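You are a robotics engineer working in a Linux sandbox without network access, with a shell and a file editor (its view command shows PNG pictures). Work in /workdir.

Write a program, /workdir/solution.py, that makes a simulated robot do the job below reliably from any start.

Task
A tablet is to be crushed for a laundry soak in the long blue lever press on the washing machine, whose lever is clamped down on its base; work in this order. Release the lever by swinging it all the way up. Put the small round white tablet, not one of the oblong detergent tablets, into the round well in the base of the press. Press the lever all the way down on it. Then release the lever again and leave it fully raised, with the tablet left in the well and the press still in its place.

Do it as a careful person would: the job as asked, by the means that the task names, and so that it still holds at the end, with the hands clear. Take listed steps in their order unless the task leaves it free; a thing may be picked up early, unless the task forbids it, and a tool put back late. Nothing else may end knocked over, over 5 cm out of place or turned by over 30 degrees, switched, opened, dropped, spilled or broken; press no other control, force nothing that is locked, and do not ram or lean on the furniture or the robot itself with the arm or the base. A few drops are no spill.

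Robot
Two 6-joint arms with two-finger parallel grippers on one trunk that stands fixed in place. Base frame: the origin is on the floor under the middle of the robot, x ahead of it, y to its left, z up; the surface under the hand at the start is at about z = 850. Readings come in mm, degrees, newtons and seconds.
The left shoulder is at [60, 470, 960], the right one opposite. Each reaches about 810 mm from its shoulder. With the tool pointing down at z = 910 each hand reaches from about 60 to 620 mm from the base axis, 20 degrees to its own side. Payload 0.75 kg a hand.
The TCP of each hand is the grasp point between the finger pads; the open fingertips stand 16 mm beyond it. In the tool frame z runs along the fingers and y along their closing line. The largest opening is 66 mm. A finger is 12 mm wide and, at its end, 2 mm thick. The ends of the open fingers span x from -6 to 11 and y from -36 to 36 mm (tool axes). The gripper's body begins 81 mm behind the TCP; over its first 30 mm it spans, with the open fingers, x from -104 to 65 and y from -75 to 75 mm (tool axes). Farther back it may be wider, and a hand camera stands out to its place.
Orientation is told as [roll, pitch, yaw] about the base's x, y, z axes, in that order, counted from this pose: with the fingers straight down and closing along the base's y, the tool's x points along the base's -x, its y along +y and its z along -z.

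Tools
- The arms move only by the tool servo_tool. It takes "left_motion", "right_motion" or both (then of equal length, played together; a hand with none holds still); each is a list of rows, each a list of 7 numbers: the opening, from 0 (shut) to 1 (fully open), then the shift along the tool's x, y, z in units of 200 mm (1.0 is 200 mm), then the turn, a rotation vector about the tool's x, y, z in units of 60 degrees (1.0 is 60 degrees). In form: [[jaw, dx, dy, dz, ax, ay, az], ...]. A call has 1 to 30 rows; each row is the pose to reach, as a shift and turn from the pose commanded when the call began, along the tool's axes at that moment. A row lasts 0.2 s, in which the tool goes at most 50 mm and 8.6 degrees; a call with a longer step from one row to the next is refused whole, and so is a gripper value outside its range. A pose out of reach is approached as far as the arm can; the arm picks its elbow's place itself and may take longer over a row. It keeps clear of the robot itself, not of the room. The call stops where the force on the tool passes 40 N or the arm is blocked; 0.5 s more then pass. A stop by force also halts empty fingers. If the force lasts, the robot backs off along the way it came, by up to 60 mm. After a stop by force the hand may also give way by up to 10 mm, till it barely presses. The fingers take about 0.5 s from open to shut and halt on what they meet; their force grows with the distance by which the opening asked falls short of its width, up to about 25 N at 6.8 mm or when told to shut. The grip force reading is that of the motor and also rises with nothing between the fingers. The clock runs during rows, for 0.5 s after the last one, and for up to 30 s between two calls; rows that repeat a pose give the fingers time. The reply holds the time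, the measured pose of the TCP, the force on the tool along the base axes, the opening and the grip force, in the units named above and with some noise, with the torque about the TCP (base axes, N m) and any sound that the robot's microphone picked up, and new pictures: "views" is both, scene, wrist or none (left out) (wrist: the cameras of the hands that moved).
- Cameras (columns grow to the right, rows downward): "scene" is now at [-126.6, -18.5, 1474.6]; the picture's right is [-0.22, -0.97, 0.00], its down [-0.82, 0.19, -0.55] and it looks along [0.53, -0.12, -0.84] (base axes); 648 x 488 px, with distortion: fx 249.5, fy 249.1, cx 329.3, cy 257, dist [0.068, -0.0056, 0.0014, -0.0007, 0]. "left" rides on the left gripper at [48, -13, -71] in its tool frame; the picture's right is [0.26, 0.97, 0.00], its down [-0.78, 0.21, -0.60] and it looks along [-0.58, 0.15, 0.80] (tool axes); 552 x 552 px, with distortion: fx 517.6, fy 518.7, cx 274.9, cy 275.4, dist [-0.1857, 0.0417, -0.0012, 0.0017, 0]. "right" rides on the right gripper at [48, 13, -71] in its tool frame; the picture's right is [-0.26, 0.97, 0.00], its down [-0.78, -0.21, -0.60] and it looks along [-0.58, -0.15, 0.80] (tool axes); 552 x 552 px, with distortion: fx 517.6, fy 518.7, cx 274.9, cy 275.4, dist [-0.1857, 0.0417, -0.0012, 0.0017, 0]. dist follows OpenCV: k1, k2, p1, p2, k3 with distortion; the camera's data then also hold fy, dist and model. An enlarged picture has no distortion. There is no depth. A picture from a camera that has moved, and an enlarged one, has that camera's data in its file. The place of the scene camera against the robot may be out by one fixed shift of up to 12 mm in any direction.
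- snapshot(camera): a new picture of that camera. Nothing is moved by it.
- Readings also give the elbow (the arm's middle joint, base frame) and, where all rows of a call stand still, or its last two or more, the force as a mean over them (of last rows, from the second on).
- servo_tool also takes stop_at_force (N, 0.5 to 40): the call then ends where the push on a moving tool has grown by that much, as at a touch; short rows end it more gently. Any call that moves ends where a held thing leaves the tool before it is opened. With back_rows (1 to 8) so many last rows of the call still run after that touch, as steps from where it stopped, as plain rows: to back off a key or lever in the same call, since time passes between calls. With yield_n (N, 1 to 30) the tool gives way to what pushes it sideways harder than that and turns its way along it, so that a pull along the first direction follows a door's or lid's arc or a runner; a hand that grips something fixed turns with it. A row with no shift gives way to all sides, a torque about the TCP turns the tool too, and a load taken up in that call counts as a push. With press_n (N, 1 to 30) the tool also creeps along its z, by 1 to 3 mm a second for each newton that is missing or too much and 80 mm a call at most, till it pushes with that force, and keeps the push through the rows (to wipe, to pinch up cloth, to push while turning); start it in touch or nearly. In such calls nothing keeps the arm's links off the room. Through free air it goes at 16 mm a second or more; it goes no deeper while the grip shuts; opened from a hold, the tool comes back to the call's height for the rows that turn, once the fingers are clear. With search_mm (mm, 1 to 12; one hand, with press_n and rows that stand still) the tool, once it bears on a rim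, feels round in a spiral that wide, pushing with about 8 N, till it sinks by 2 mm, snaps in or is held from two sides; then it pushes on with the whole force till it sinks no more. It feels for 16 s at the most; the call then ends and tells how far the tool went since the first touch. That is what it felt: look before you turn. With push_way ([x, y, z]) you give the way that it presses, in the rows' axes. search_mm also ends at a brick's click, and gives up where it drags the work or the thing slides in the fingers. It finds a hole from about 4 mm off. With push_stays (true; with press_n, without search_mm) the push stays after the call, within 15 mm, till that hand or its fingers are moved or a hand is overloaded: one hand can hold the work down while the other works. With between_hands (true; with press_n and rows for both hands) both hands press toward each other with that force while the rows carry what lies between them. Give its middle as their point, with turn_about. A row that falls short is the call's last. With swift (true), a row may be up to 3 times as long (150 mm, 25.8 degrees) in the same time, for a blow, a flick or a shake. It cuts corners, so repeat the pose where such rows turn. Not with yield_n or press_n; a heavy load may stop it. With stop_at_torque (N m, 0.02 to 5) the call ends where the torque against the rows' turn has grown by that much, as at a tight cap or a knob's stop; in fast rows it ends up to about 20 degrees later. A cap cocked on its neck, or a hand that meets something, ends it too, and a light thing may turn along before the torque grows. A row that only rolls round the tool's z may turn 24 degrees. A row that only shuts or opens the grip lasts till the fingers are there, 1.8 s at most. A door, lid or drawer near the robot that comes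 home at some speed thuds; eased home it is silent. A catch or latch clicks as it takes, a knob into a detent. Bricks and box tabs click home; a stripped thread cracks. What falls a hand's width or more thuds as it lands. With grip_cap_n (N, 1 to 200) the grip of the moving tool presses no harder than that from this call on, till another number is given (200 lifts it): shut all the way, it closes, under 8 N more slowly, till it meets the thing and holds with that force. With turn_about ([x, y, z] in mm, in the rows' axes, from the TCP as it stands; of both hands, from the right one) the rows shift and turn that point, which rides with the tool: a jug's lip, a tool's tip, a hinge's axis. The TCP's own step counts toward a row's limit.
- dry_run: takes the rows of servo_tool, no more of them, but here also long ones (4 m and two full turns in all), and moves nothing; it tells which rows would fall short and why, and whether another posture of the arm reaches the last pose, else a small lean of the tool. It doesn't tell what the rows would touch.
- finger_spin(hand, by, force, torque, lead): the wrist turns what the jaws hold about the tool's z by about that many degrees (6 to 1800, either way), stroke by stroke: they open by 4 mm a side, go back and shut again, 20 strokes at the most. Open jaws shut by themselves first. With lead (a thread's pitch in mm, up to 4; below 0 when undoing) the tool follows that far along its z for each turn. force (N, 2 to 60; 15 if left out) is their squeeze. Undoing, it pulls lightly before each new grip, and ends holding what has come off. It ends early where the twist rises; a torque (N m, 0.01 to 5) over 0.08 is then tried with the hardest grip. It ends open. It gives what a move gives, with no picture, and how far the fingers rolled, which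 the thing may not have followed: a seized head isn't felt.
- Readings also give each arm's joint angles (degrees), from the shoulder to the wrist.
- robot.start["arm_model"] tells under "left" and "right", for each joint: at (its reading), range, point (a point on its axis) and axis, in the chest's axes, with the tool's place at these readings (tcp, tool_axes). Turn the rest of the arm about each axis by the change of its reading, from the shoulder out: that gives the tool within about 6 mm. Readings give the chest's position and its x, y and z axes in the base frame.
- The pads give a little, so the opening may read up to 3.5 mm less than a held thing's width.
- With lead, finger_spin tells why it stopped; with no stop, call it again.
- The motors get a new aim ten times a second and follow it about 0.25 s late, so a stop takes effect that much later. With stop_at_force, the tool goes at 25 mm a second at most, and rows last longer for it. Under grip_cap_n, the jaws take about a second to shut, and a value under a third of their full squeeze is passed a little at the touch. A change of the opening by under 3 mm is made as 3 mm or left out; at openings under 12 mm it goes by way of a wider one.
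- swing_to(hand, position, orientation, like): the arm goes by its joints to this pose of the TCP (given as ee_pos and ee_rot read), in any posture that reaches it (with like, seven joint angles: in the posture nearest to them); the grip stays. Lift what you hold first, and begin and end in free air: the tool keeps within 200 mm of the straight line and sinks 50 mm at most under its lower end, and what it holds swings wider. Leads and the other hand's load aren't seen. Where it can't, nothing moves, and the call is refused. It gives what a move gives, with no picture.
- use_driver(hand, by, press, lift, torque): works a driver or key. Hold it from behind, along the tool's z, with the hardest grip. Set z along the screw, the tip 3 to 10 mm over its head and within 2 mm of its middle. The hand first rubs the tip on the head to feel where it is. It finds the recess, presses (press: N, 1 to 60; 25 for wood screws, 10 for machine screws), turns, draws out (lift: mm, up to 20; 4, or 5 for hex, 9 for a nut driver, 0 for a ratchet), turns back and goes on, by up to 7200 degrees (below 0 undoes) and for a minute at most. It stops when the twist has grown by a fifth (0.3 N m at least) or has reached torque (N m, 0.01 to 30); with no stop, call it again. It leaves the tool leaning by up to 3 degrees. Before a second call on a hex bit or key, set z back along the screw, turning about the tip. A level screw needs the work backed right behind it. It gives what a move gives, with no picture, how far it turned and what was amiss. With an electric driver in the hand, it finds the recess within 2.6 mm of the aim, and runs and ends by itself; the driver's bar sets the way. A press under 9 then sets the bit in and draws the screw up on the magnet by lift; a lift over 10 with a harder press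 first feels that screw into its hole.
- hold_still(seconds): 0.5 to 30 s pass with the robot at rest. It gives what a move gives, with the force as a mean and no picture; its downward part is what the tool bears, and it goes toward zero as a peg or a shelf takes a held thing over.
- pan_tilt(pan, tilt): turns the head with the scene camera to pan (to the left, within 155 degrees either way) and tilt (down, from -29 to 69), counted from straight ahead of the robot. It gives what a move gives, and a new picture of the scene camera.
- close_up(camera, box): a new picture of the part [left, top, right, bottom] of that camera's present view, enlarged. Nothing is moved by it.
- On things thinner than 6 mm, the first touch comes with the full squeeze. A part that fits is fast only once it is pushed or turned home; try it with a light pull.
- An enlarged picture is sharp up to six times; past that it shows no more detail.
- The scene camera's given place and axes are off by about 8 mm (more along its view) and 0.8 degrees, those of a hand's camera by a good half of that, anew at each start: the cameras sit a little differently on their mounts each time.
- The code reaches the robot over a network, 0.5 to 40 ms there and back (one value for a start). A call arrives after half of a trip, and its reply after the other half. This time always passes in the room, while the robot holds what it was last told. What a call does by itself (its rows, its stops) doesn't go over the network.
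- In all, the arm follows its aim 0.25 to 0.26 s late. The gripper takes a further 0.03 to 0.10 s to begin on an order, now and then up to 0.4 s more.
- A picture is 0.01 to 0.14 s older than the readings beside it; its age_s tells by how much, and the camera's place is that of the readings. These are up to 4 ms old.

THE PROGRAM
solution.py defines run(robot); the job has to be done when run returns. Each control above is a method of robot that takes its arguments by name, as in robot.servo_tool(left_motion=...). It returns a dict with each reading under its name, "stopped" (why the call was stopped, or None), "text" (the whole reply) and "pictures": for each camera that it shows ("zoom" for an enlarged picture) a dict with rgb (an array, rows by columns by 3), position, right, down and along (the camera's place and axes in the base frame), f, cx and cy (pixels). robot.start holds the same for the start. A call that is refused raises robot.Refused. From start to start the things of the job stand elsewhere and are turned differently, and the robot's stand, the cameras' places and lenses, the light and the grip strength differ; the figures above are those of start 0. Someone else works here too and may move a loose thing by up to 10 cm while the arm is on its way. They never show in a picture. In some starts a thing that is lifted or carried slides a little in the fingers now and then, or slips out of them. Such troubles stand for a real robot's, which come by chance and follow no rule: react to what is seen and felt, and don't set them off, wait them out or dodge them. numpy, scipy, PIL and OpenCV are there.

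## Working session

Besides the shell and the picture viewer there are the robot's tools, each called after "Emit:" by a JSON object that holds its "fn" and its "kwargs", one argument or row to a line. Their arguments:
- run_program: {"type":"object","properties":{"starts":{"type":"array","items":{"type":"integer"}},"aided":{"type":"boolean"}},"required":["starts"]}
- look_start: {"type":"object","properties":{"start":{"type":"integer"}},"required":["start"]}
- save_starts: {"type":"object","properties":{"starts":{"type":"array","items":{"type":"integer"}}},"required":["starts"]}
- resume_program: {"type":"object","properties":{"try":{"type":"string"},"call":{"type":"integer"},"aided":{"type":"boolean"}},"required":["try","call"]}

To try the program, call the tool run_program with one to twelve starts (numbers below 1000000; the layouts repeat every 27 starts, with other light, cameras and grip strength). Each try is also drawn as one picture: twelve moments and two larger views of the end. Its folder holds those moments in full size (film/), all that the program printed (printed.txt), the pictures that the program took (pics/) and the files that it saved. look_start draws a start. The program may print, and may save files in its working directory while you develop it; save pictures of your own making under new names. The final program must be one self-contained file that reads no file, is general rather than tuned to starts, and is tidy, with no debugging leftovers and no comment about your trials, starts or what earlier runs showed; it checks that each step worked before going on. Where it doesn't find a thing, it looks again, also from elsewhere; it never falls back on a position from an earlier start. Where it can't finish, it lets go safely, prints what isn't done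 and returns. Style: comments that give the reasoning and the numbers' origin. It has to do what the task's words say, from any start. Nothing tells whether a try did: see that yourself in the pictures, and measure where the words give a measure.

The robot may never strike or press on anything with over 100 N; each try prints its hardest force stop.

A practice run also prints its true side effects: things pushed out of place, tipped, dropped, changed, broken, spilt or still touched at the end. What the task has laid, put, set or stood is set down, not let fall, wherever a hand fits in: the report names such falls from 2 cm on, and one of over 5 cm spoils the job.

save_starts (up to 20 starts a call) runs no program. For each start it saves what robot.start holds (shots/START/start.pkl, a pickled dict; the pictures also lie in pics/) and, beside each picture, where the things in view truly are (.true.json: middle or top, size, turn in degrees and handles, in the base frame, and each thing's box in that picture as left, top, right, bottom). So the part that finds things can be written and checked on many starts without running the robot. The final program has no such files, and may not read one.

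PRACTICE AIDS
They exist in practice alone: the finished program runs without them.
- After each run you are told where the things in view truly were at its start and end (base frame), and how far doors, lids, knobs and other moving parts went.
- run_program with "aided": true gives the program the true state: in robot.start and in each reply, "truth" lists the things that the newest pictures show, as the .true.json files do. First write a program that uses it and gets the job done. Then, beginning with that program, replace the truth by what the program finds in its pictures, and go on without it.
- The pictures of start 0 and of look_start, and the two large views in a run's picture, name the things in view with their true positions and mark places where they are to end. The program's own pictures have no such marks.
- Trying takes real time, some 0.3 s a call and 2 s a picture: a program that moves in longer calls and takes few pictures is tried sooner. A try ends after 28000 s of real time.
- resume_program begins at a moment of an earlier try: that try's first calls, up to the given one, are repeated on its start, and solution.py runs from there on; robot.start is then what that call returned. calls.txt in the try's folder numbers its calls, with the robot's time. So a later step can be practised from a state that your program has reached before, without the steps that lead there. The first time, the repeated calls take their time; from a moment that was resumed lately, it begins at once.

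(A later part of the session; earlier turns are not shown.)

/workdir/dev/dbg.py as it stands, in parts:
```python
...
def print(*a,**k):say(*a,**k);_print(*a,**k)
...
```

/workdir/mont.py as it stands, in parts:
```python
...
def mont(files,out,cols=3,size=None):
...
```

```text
truly, at the end (base frame, mm): crusher lever middle [479.0, 2.0, 968.0], turned to -100.0 degrees (shut -100.0, open 0.0); tablet middle [-24700.0, 40800.0, -99997.0], turned 90.0 degrees; pill crusher top [416.0, 0.0, 863.0], turned -89.0 degrees; sponge middle [500.0, -280.0, 866.0]; cleaning cloth middle [468.0, 402.0, 853.0], its own corners [[579.0, 288.0, 854.0], [584.0, 505.0, 853.0], [364.0, 512.0, 854.0], [359.0, 294.0, 853.0]], 100% lying open; spray bottle trigger middle [751.0, -263.0, 1075.0], turned to -0.0 degrees (shut 0.0, open 20.0); dosing cup middle [545.0, 140.0, 880.0], turned 90.0 degrees; gall soap bar middle [375.0, -115.0, 863.0], turned 90.0 degrees; bottle cap middle [645.0, 20.0, 1063.0], turned -90.0 degrees; button middle [395.0, 100.0, 852.0], turned 90.0 degrees; detergent tablet middle [644.0, -230.0, 861.0], turned 102.0 degrees; spray bottle middle [744.0, -300.0, 985.0], turned -100.0 degrees; detergent tablet middle [644.0, -170.0, 861.0], turned 108.0 degrees; tablet tub middle [665.0, -200.0, 872.0], turned 90.0 degrees; detergent tablet middle [686.0, -230.0, 861.0], turned 90.0 degrees; washing machine start button middle [307.0, -325.0, 760.0], slid to -0.0 (shut 0.0, open 2.0)
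truly, parts that move: crusher lever turns from -100 (shut) to 0 (open) degrees: 0 at the start, -100 to 0 on the way, -100 at the end; washing machine program dial turns from 0 (shut) to 315 (open) degrees: -0 at the start, -0 to -0 on the way, -0 at the end; washing machine soap drawer slides from 0 (shut) to 200 (open) mm: 0 at the start, 0 to 0 on the way, 0 at the end; washing machine power button slides from 0 (shut) to 2 (open) mm: -0 at the start, -0 to -0 on the way, -0 at the end; tumble dryer start button slides from 0 (shut) to 2 (open) mm: -0 at the start, -0 to -0 on the way, -0 at the end; washing machine start button slides from 0 (shut) to 2 (open) mm: -0 at the start, -0 to -0 on the way, -0 at the end; tumble dryer power button slides from 0 (shut) to 2 (open) mm: -0 at the start, -0 to -0 on the way, -0 at the end; spray bottle trigger turns from 0 (shut) to 20 (open) degrees: -0 at the start, -0 to -0 on the way, -0 at the end
Done: the tablet lies crushed in the well, and the lever is fully raised.

start 120: the program ran to its end; ended at 393 s after 301 calls; force stops 2, the hardest at 40 N; side effects: none; picture: runs/166_start120/film.png
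truly, at the start (base frame, mm): crusher lever middle [471.0, 0.0, 885.0], turned to 0.0 degrees (shut -100.0, open 0.0); tablet middle [464.0, -120.0, 879.0], turned 90.0 degrees; pill crusher top [504.0, 0.0, 863.0], turned -90.0 degrees; gall soap bar middle [464.0, -120.0, 863.0], turned 90.0 degrees; button middle [484.0, 100.0, 852.0], turned 90.0 degrees; washing machine program dial middle [299.0, -65.0, 776.0], turned to -0.0 degrees (shut 0.0, open 315.0); pill crusher middle [474.0, 0.0, 872.0], turned -90.0 degrees; sponge middle [500.0, -280.0, 866.0]; washing machine soap drawer middle [390.0, 116.0, 770.0], slid to 0.0 (shut 0.0, open 200.0); washing machine power button middle [307.0, -220.0, 760.0], slid to -0.0 (shut 0.0, open 2.0); tumble dryer start button middle [287.0, 305.0, 760.0], slid to -0.0 (shut 0.0, open 2.0); washing machine start button middle [307.0, -325.0, 760.0], slid to -0.0 (shut 0.0, open 2.0)
truly, at the end (base frame, mm): crusher lever middle [565.0, 4.0, 968.0], turned to -100.0 degrees (shut -100.0, open 0.0); tablet middle [-24716.0, 40790.0, -99997.0], turned 98.0 degrees; pill crusher top [501.0, -1.0, 863.0], turned -86.0 degrees; sponge middle [500.0, -280.0, 866.0]; cleaning cloth middle [468.0, 402.0, 853.0], its own corners [[579.0, 288.0, 854.0], [584.0, 505.0, 853.0], [364.0, 512.0, 854.0], [359.0, 294.0, 853.0]], 100% lying open; gall soap bar middle [465.0, -116.0, 863.0], turned 90.0 degrees; button middle [484.0, 100.0, 852.0], turned 90.0 degrees; dosing cup middle [634.0, 140.0, 880.0], turned 90.0 degrees; spray bottle trigger middle [840.0, -263.0, 1075.0], turned to -0.0 degrees (shut 0.0, open 20.0); pill crusher middle [471.0, -3.0, 872.0], turned -86.0 degrees; bottle cap middle [734.0, 20.0, 1063.0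], turned -90.0 degrees; washing machine soap drawer middle [390.0, 116.0, 770.0], slid to 0.0 (shut 0.0, open 200.0); detergent tablet middle [733.0, -230.0, 861.0], turned 102.0 degrees; face cloth middle [727.0, 402.0, 853.0], its own corners [[827.0, 299.0, 853.0], [832.0, 496.0, 854.0], [634.0, 502.0, 854.0], [628.0, 305.0, 854.0]], 100% lying open
truly, parts that move: crusher lever turns from -100 (shut) to 0 (open) degrees: 0 at the start, -100 to 0 on the way, -100 at the end; washing machine program dial turns from 0 (shut) to 315 (open) degrees: -0 at the start, -0 to -0 on the way, -0 at the end; washing machine soap drawer slides from 0 (shut) to 200 (open) mm: 0 at the start, 0 to 0 on the way, 0 at the end; washing machine power button slides from 0 (shut) to 2 (open) mm: -0 at the start, -0 to -0 on the way, -0 at the end; tumble dryer start button slides from 0 (shut) to 2 (open) mm: -0 at the start, -0 to -0 on the way, -0 at the end; washing machine start button slides from 0 (shut) to 2 (open) mm: -0 at the start, -0 to -0 on the way, -0 at the end; tumble dryer power button slides from 0 (shut) to 2 (open) mm: -0 at the start, -0 to -0 on the way, -0 at the end; spray bottle trigger turns from 0 (shut) to 20 (open) degrees: -0 at the start, -0 to -0 on the way, -0 at the end
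Done: the tablet lies crushed in the well, and the lever is fully raised.

start 121: the program ran to its end; ended at 408 s after 318 calls; force stops 0; side effects: none; picture: runs/166_start121/film.png
truly, at the start (base frame, mm): crusher lever middle [448.0, 0.0, 885.0], turned to 0.0 degrees (shut -100.0, open 0.0); tablet middle [441.0, -120.0, 879.0], turned 90.0 degrees; pill crusher top [481.0, 0.0, 863.0], turned -90.0 degrees; gall soap bar middle [441.0, -120.0, 863.0], turned 90.0 degrees; button middle [461.0, 100.0, 852.0], turned 90.0 degrees; pill crusher middle [451.0, 0.0, 872.0], turned -90.0 degrees; washing machine program dial middle [349.0, -65.0, 776.0], turned to -0.0 degrees (shut 0.0, open 315.0); washing machine soap drawer middle [440.0, 116.0, 770.0], slid to 0.0 (shut 0.0, open 200.0); washing machine power button middle [357.0, -220.0, 760.0], slid to -0.0 (shut 0.0, open 2.0); dosing cup middle [611.0, 140.0, 880.0], turned 90.0 degrees; sponge middle [550.0, -280.0, 866.0]; bottle cap middle [711.0, 20.0, 1063.0], turned -90.0 degrees
truly, at the end (base frame, mm): crusher lever middle [544.0, 6.0, 968.0], turned to -100.0 degrees (shut -100.0, open 0.0); tablet middle [-24666.0, 40790.0, -99997.0], turned 96.0 degrees; pill crusher top [480.0, 2.0, 863.0], turned -86.0 degrees; sponge middle [550.0, -280.0, 866.0]; cleaning cloth middle [518.0, 402.0, 853.0], its own corners [[629.0, 288.0, 854.0], [634.0, 505.0, 853.0], [414.0, 512.0, 854.0], [409.0, 294.0, 853.0]], 100% lying open; gall soap bar middle [441.0, -117.0, 863.0], turned 90.0 degrees; button middle [461.0, 100.0, 852.0], turned 90.0 degrees; dosing cup middle [611.0, 140.0, 880.0], turned 90.0 degrees; spray bottle trigger middle [817.0, -263.0,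 1075.0], turned to -0.0 degrees (shut 0.0, open 20.0); washing machine start button middle [357.0, -325.0, 760.0], slid to -0.0 (shut 0.0, open 2.0); tumble dryer start button middle [337.0, 305.0, 760.0], slid to -0.0 (shut 0.0, open 2.0); bottle cap middle [711.0, 20.0, 1063.0], turned -90.0 degrees; washing machine power button middle [357.0, -220.0, 760.0], slid to -0.0 (shut 0.0, open 2.0); detergent tablet middle [710.0, -230.0, 861.0], turned 102.0 degrees; tumble dryer power button middle [337.0, 410.0, 760.0], slid to -0.0 (shut 0.0, open 2.0); pill crusher middle [450.0, 0.0, 872.0], turned -86.0 degrees
truly, parts that move: crusher lever turns from -100 (shut) to 0 (open) degrees: 0 at the start, -100 to 0 on the way, -100 at the end; washing machine program dial turns from 0 (shut) to 315 (open) degrees: -0 at the start, -0 to -0 on the way, -0 at the end; washing machine soap drawer slides from 0 (shut) to 200 (open) mm: 0 at the start, 0 to 0 on the way, 0 at the end; washing machine power button slides from 0 (shut) to 2 (open) mm: -0 at the start, -0 to -0 on the way, -0 at the end; tumble dryer start button slides from 0 (shut) to 2 (open) mm: -0 at the start, -0 to -0 on the way, -0 at the end; tumble dryer power button slides from 0 (shut) to 2 (open) mm: -0 at the start, -0 to -0 on the way, -0 at the end; washing machine start button slides from 0 (shut) to 2 (open) mm: -0 at the start, -0 to -0 on the way, -0 at the end; spray bottle trigger turns from 0 (shut) to 20 (open) degrees: -0 at the start, -0 to -0 on the way, -0 at the end
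Done: the tablet lies crushed in the well, and the lever is fully raised.

start 122: the program ran to its end; ended at 410 s after 320 calls; force stops 0; side effects: none; picture: runs/166_start122/film.png
truly, at the start (base frame, mm): crusher lever middle [437.0, -25.0, 885.0], turned to 0.0 degrees (shut -100.0, open 0.0); tablet middle [430.0, -145.0, 879.0], turned 90.0 degrees; pill crusher top [470.0, -25.0, 863.0], turned -90.0 degrees; gall soap bar middle [430.0, -145.0, 863.0], turned 90.0 degrees; button middle [450.0, 75.0, 852.0], turned 90.0 degrees; pill crusher middle [440.0, -25.0, 872.0], turned -90.0 degrees; sponge middle [500.0, -280.0, 866.0]; washing machine power button middle [307.0, -220.0, 760.0], slid to -0.0 (shut 0.0, open 2.0); washing machine program dial middle [299.0, -65.0, 776.0], turned to -0.0 degrees (shut 0.0, open 315.0); washing machine soap drawer middle [390.0, 116.0, 770.0], slid to 0.0 (shut 0.0, open 200.0); washing machine start button middle [307.0, -325.0, 760.0], slid to -0.0 (shut 0.0, open 2.0); dosing cup middle [600.0, 115.0, 880.0], turned 90.0 degrees; tumble dryer start button middle [287.0, 305.0, 760.0], slid to -0.0 (shut 0.0, open 2.0); bottle cap middle [700.0, -5.0, 1063.0], turned -90.0 degrees
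truly, at the end (base frame, mm): crusher lever middle [532.0, -22.0, 968.0], turned to -100.0 degrees (shut -100.0, open 0.0); tablet middle [-24700.0, 40800.0, -99997.0], turned 99.0 degrees; pill crusher top [468.0, -24.0, 863.0], turned -88.0 degrees; sponge middle [500.0, -280.0, 866.0]; cleaning cloth middle [468.0, 402.0, 853.0], its own corners [[579.0, 288.0, 854.0], [584.0, 505.0, 853.0], [364.0, 512.0, 854.0], [359.0, 294.0, 853.0]], 100% lying open; gall soap bar middle [431.0, -144.0, 863.0], turned 90.0 degrees; button middle [450.0, 75.0, 852.0], turned 90.0 degrees; dosing cup middle [600.0, 115.0, 880.0], turned 90.0 degrees; spray bottle trigger middle [807.0, -288.0, 1075.0], turned to -0.0 degrees (shut 0.0, open 20.0); pill crusher middle [438.0, -25.0, 872.0], turned -88.0 degrees; detergent tablet middle [699.0, -255.0, 861.0], turned 102.0 degrees; bottle cap middle [700.0, -5.0, 1063.0], turned -90.0 degrees; washing machine start button middle [307.0, -325.0, 760.0], slid to -0.0 (shut 0.0, open 2.0); detergent tablet middle [699.0, -195.0, 861.0], turned 108.0 degrees; washing machine power button middle [307.0, -220.0, 760.0], slid to -0.0 (shut 0.0, open 2.0); tablet tub middle [720.0, -225.0, 872.0], turned 90.0 degrees
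truly, parts that move: crusher lever turns from -100 (shut) to 0 (open) degrees: 0 at the start, -100 to 0 on the way, -100 at the end; washing machine power button slides from 0 (shut) to 2 (open) mm: -0 at the start, -0 to -0 on the way, -0 at the end; washing machine program dial turns from 0 (shut) to 315 (open) degrees: -0 at the start, -0 to -0 on the way, -0 at the end; washing machine soap drawer slides from 0 (shut) to 200 (open) mm: 0 at the start, 0 to 0 on the way, 0 at the end; washing machine start button slides from 0 (shut) to 2 (open) mm: -0 at the start, -0 to -0 on the way, -0 at the end; tumble dryer start button slides from 0 (shut) to 2 (open) mm: -0 at the start, -0 to -0 on the way, -0 at the end; tumble dryer power button slides from 0 (shut) to 2 (open) mm: -0 at the start, -0 to -0 on the way, -0 at the end; spray bottle trigger turns from 0 (shut) to 20 (open) degrees: -0 at the start, -0 to -0 on the way, -0 at the end
Done: the tablet lies crushed in the well, and the lever is fully raised.

start 123: the program ran to its end; ended at 454 s after 349 calls; force stops 2, the hardest at 43 N; side effects: none; picture: runs/166_start123/film.png
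truly, at the start (base frame, mm): crusher lever middle [437.0, 43.0, 885.0], turned to 0.0 degrees (shut -100.0, open 0.0); tablet middle [430.0, -77.0, 879.0], turned 90.0 degrees; pill crusher top [470.0, 43.0, 863.0], turned -90.0 degrees; gall soap bar middle [430.0, -77.0, 863.0], turned 90.0 degrees; button middle [450.0, 143.0, 852.0], turned 90.0 degrees; pill crusher middle [440.0, 43.0, 872.0], turned -90.0 degrees; washing machine program dial middle [299.0, -65.0, 776.0], turned to -0.0 degrees (shut 0.0, open 315.0); washing machine soap drawer middle [390.0, 116.0, 770.0], slid to 0.0 (shut 0.0, open 200.0); sponge middle [500.0, -280.0, 866.0]; washing machine power button middle [307.0, -220.0, 760.0], slid to -0.0 (shut 0.0, open 2.0); tumble dryer start button middle [287.0, 305.0, 760.0], slid to -0.0 (shut 0.0, open 2.0); dosing cup middle [600.0, 183.0, 880.0], turned 90.0 degrees
truly, at the end (base frame, mm): crusher lever middle [533.0, 51.0, 968.0], turned to -100.0 degrees (shut -100.0, open 0.0); tablet middle [-24700.0, 40800.0, -99997.0], turned 92.0 degrees; pill crusher top [470.0, 45.0, 863.0], turned -85.0 degrees; sponge middle [500.0, -280.0, 866.0]; cleaning cloth middle [468.0, 402.0, 853.0], its own corners [[579.0, 288.0, 854.0], [584.0, 505.0, 853.0], [364.0, 512.0, 854.0], [359.0, 294.0, 853.0]], 100% lying open; button middle [450.0, 143.0, 852.0], turned 90.0 degrees; dosing cup middle [600.0, 183.0, 880.0], turned 90.0 degrees; gall soap bar middle [431.0, -74.0, 863.0], turned 90.0 degrees; bottle cap middle [700.0, 63.0, 1063.0], turned -90.0 degrees; pill crusher middle [440.0, 43.0, 872.0], turned -85.0 degrees; spray bottle trigger middle [807.0, -220.0, 1075.0], turned to -0.0 degrees (shut 0.0, open 20.0); washing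 machine start button middle [307.0, -325.0, 760.0], slid to -0.0 (shut 0.0, open 2.0); detergent tablet middle [699.0, -187.0, 861.0], turned 102.0 degrees; laundry liquid bottle middle [700.0, 63.0, 959.0], turned -90.0 degrees; washing machine soap drawer middle [390.0, 116.0, 770.0], slid to 0.0 (shut 0.0, open 200.0); spray bottle middle [800.0, -257.0, 985.0], turned -100.0 degrees
truly, parts that move: crusher lever turns from -100 (shut) to 0 (open) degrees: 0 at the start, -100 to 0 on the way, -100 at the end; washing machine program dial turns from 0 (shut) to 315 (open) degrees: -0 at the start, -0 to -0 on the way, -0 at the end; washing machine soap drawer slides from 0 (shut) to 200 (open) mm: 0 at the start, 0 to 0 on the way, 0 at the end; washing machine power button slides from 0 (shut) to 2 (open) mm: -0 at the start, -0 to -0 on the way, -0 at the end; tumble dryer start button slides from 0 (shut) to 2 (open) mm: -0 at the start, -0 to -0 on the way, -0 at the end; tumble dryer power button slides from 0 (shut) to 2 (open) mm: -0 at the start, -0 to -0 on the way, -0 at the end; washing machine start button slides from 0 (shut) to 2 (open) mm: -0 at the start, -0 to -0 on the way, -0 at the end; spray bottle trigger turns from 0 (shut) to 20 (open) degrees: -0 at the start, -0 to -0 on the way, -0 at the end
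Done: the tablet lies crushed in the well, and the lever is fully raised.

start 124: the program ran to its end; ended at 422 s after 319 calls; force stops 0; side effects: none; picture: runs/166_start124/film.png
truly, at the start (base frame, mm): crusher lever middle [472.0, -50.0, 885.0], turned to 0.0 degrees (shut -100.0, open 0.0); tablet middle [465.0, -170.0, 879.0], turned 90.0 degrees; pill crusher top [505.0, -50.0, 863.0], turned -90.0 degrees; gall soap bar middle [465.0, -170.0, 863.0], turned 90.0 degrees; cleaning cloth middle [468.0, 352.0, 853.0], its own corners [[579.0, 238.0, 854.0], [584.0, 455.0, 853.0], [364.0, 462.0, 854.0], [359.0, 244.0, 853.0]], 100% lying open; face cloth middle [438.0, 632.0, 853.0], its own corners [[537.0, 528.0, 853.0], [543.0, 725.0, 853.0], [344.0, 732.0, 853.0], [338.0, 535.0, 853.0]], 100% lying open; pill crusher middle [475.0, -50.0, 872.0], turned -90.0 degrees; sponge middle [500.0, -330.0, 866.0]; tumble dryer program dial middle [279.0, 515.0, 776.0], turned to -0.0 degrees (shut 0.0, open 315.0); washing machine program dial middle [299.0, -115.0, 776.0], turned to -0.0 degrees (shut 0.0, open 315.0); washing machine power button middle [307.0, -270.0, 760.0], slid to -0.0 (shut 0.0, open 2.0); tumble dryer power button middle [287.0, 360.0, 760.0], slid to -0.0 (shut 0.0, open 2.0); button middle [485.0, 50.0, 852.0], turned 90.0 degrees; washing machine start button middle [307.0, -375.0, 760.0], slid to -0.0 (shut 0.0, open 2.0)
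truly, at the end (base frame, mm): crusher lever middle [568.0, -46.0, 968.0], turned to -100.0 degrees (shut -100.0, open 0.0); tablet middle [-24700.0, 40750.0, -99997.0], turned 98.0 degrees; pill crusher top [505.0, -48.0, 863.0], turned -88.0 degrees; sponge middle [500.0, -330.0, 866.0]; cleaning cloth middle [468.0, 352.0, 853.0], its own corners [[579.0, 238.0, 854.0], [584.0, 455.0, 853.0], [364.0, 462.0, 854.0], [359.0, 244.0, 853.0]], 100% lying open; gall soap bar middle [467.0, -168.0, 863.0], turned 90.0 degrees; pill crusher middle [475.0, -49.0, 872.0], turned -88.0 degrees; button middle [485.0, 50.0, 852.0], turned 90.0 degrees; dosing cup middle [635.0, 90.0, 880.0], turned 90.0 degrees; bottle cap middle [735.0, -30.0, 1063.0], turned -90.0 degrees; spray bottle trigger middle [842.0, -313.0, 1075.0], turned to -0.0 degrees (shut 0.0, open 20.0); detergent tablet middle [734.0, -280.0, 861.0], turned 102.0 degrees; detergent tablet middle [734.0, -220.0, 861.0], turned 108.0 degrees; washing machine program dial middle [299.0, -115.0, 776.0], turned to -0.0 degrees (shut 0.0, open 315.0)
truly, parts that move: crusher lever turns from -100 (shut) to 0 (open) degrees: 0 at the start, -100 to 0 on the way, -100 at the end; tumble dryer program dial turns from 0 (shut) to 315 (open) degrees: -0 at the start, -0 to -0 on the way, -0 at the end; washing machine program dial turns from 0 (shut) to 315 (open) degrees: -0 at the start, -0 to -0 on the way, -0 at the end; washing machine power button slides from 0 (shut) to 2 (open) mm: -0 at the start, -0 to -0 on the way, -0 at the end; tumble dryer power button slides from 0 (shut) to 2 (open) mm: -0 at the start, -0 to -0 on the way, -0 at the end; washing machine start button slides from 0 (shut) to 2 (open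) mm: -0 at the start, -0 to -0 on the way, -0 at the end; tumble dryer start button slides from 0 (shut) to 2 (open) mm: -0 at the start, -0 to -0 on the way, -0 at the end; spray bottle trigger turns from 0 (shut) to 20 (open) degrees: -0 at the start, -0 to -0 on the way, -0 at the end
Done: the tablet lies crushed in the well, and the lever is fully raised.
```

```bash
cd /workdir; for d in runs/166_start1*; do echo -n "$d: "; cat $d/printed.txt | tr '\n' '|'; echo; done; ls runs/166_start113/film runs/166_start113/pics | tail -40; cat mont.py | head -30
```

```text
runs/166_start113: Done: the tablet lies crushed in the well, and the lever is fully raised.|
runs/166_start114: Done: the tablet lies crushed in the well, and the lever is fully raised.|
runs/166_start115: Done: the tablet lies crushed in the well, and the lever is fully raised.|
runs/166_start116: Done: the tablet lies crushed in the well, and the lever is fully raised.|
runs/166_start117: Done: the tablet lies crushed in the well, and the lever is fully raised.|
runs/166_start118: Done: the tablet lies crushed in the well, and the lever is fully raised.|
runs/166_start119: Done: the tablet lies crushed in the well, and the lever is fully raised.|
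runs/166_start120: Done: the tablet lies crushed in the well, and the lever is fully raised.|
runs/166_start121: Done: the tablet lies crushed in the well, and the lever is fully raised.|
runs/166_start122: Done: the tablet lies crushed in the well, and the lever is fully raised.|
runs/166_start123: Done: the tablet lies crushed in the well, and the lever is fully raised.|
runs/166_start124: Done: the tablet lies crushed in the well, and the lever is fully raised.|
223_right.json
223_right.png
291_right.json
291_right.png
297_left.json
297_left.png
299_left.json
299_left.png
315_right.json
315_right.png
317_right.json
317_right.png
329_left.json
329_left.png
337_left.json
337_left.png
339_left.json
339_left.png
341_left.json
341_left.png
354_left.json
354_left.png
356_left.json
356_left.png
358_left.json
358_left.png
361_left.json
361_left.png
366_left.json
366_left.png
368_left.json
368_left.png
370_left.json
370_left.png
372_left.json
372_left.png
377_right.json
377_right.png
389_right.json
389_right.png
import sys
from PIL import Image, ImageDraw
def mont(files,out,cols=3,size=None):
    ims=[Image.open(f).convert('RGB') for f in files]
    if size: ims=[i.resize((size,int(size*i.height/i.width)),Image.LANCZOS) for i in ims]
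    w=max(i.width for i in ims);h=max(i.height for i in ims)
    rows=(len(ims)+cols-1)//cols
    M=Image.new('RGB',(w*min(cols,len(ims)),h*rows))
    for k,i in enumerate(ims):
        ImageDraw.Draw(i).text((3,3),'/'.join(files[k].split('/')[-3::2]),fill=(255,0,0))
        M.paste(i,(w*(k%cols),h*(k//cols)))
    M.save(out)
if __name__=='__main__':
    mont(sys.argv[4:],sys.argv[1],int(sys.argv[2]),int(sys.argv[3]) or None)
```

View /workdir/runs/166_start123/film.png

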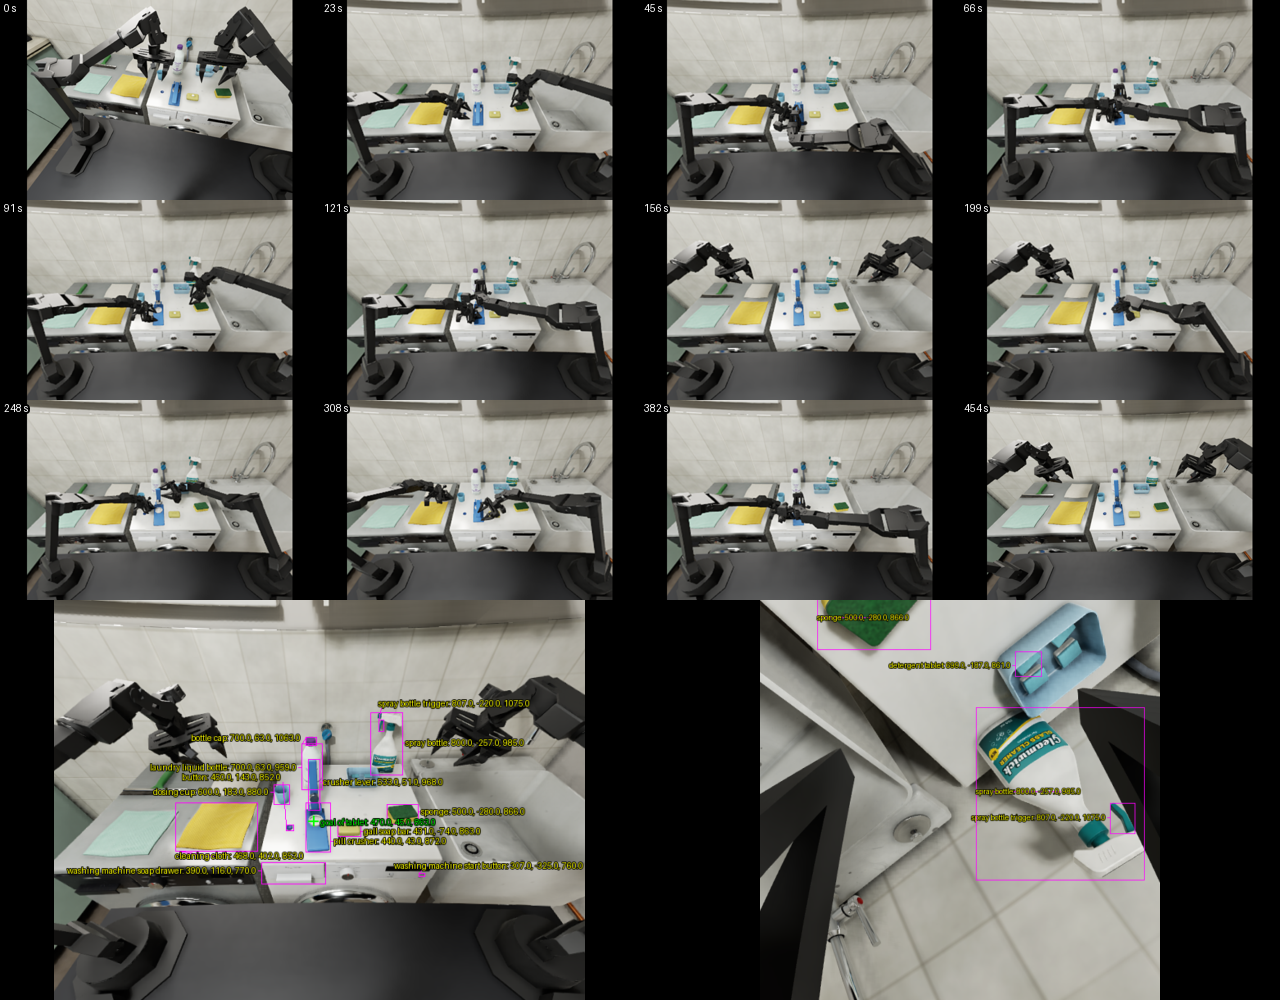

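```bash
cd /workdir; python3 - <<'E'
import glob,sys
sys.path.insert(0,'.')
from mont import mont
fs=[]
for d in sorted(glob.glob('runs/166_start1*')):
    p=sorted(glob.glob(d+'/pics/*_right.png'))
    fs.append(p[-1])
print(fs)
mont(fs,'pics/last166.png',4,400)
E
```

```text
['runs/166_start113/pics/389_right.png', 'runs/166_start114/pics/348_right.png', 'runs/166_start115/pics/401_right.png', 'runs/166_start116/pics/369_right.png', 'runs/166_start117/pics/355_right.png', 'runs/166_start118/pics/377_right.png', 'runs/166_start119/pics/362_right.png', 'runs/166_start120/pics/333_right.png', 'runs/166_start121/pics/349_right.png', 'runs/166_start122/pics/351_right.png', 'runs/166_start123/pics/383_right.png', 'runs/166_start124/pics/351_right.png']
```

View /workdir/pics/last166.png

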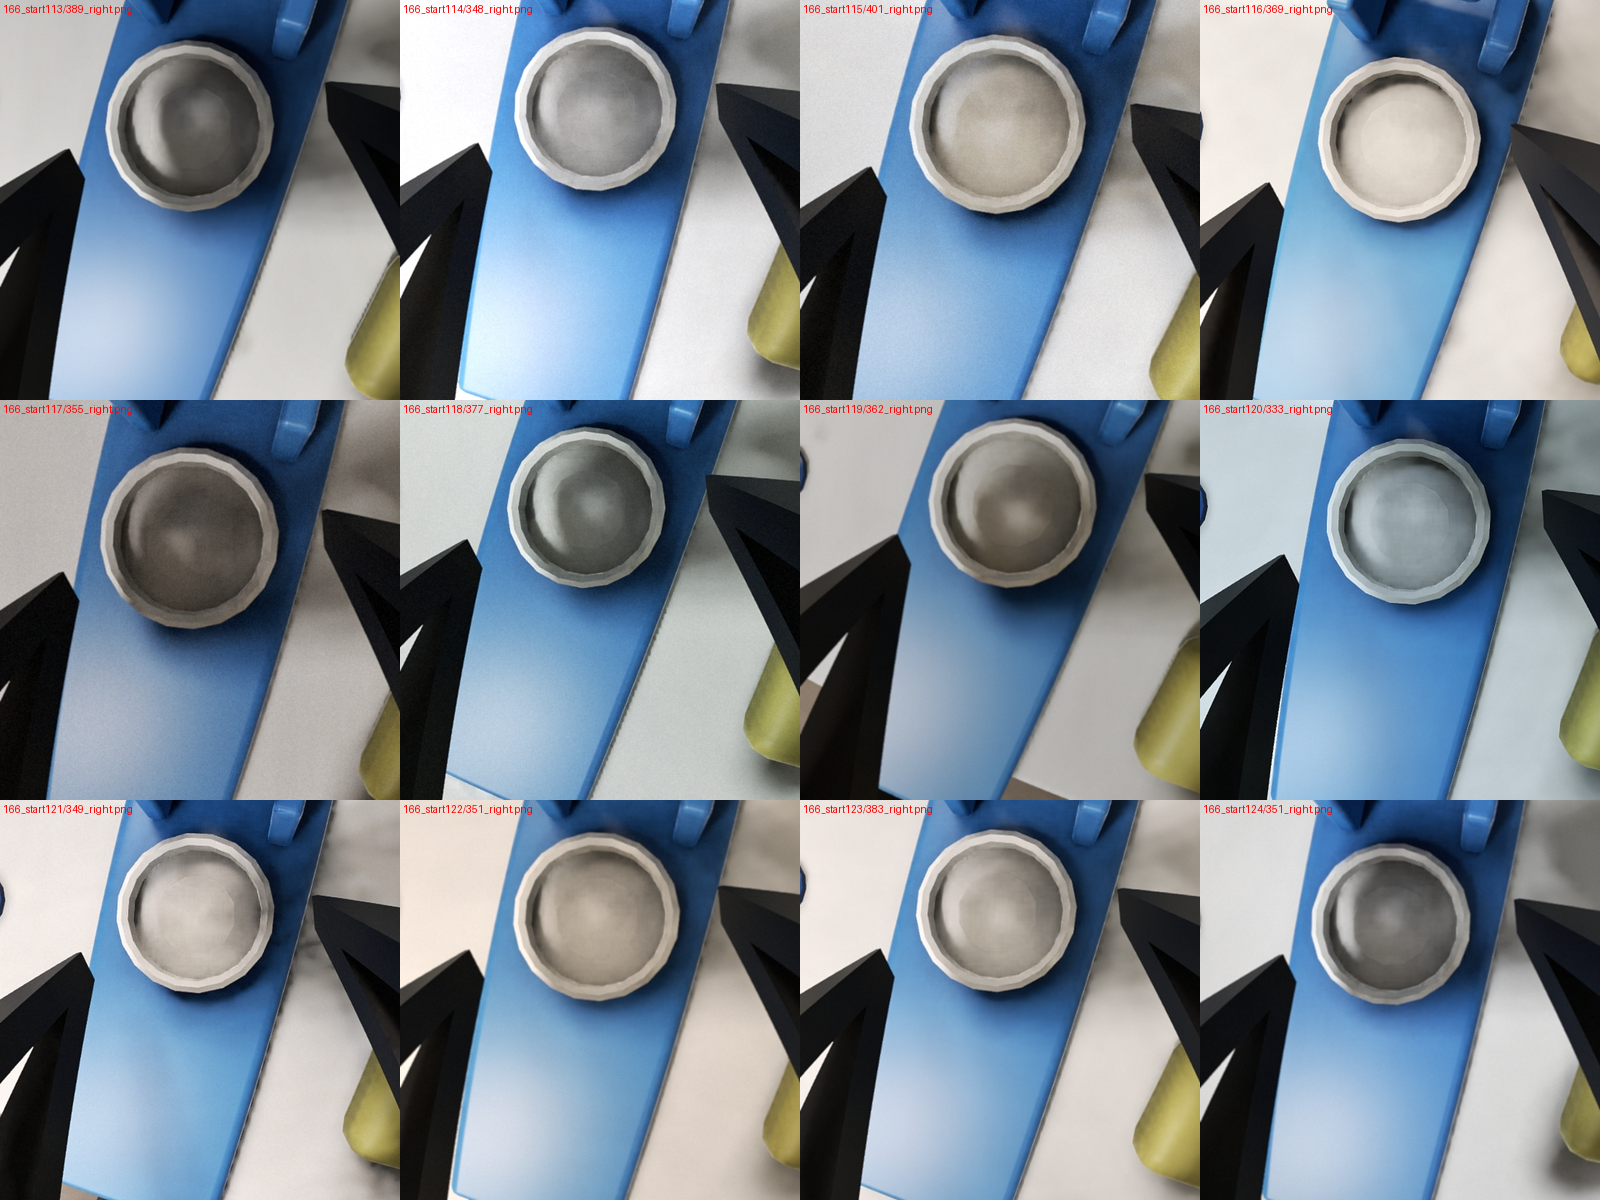

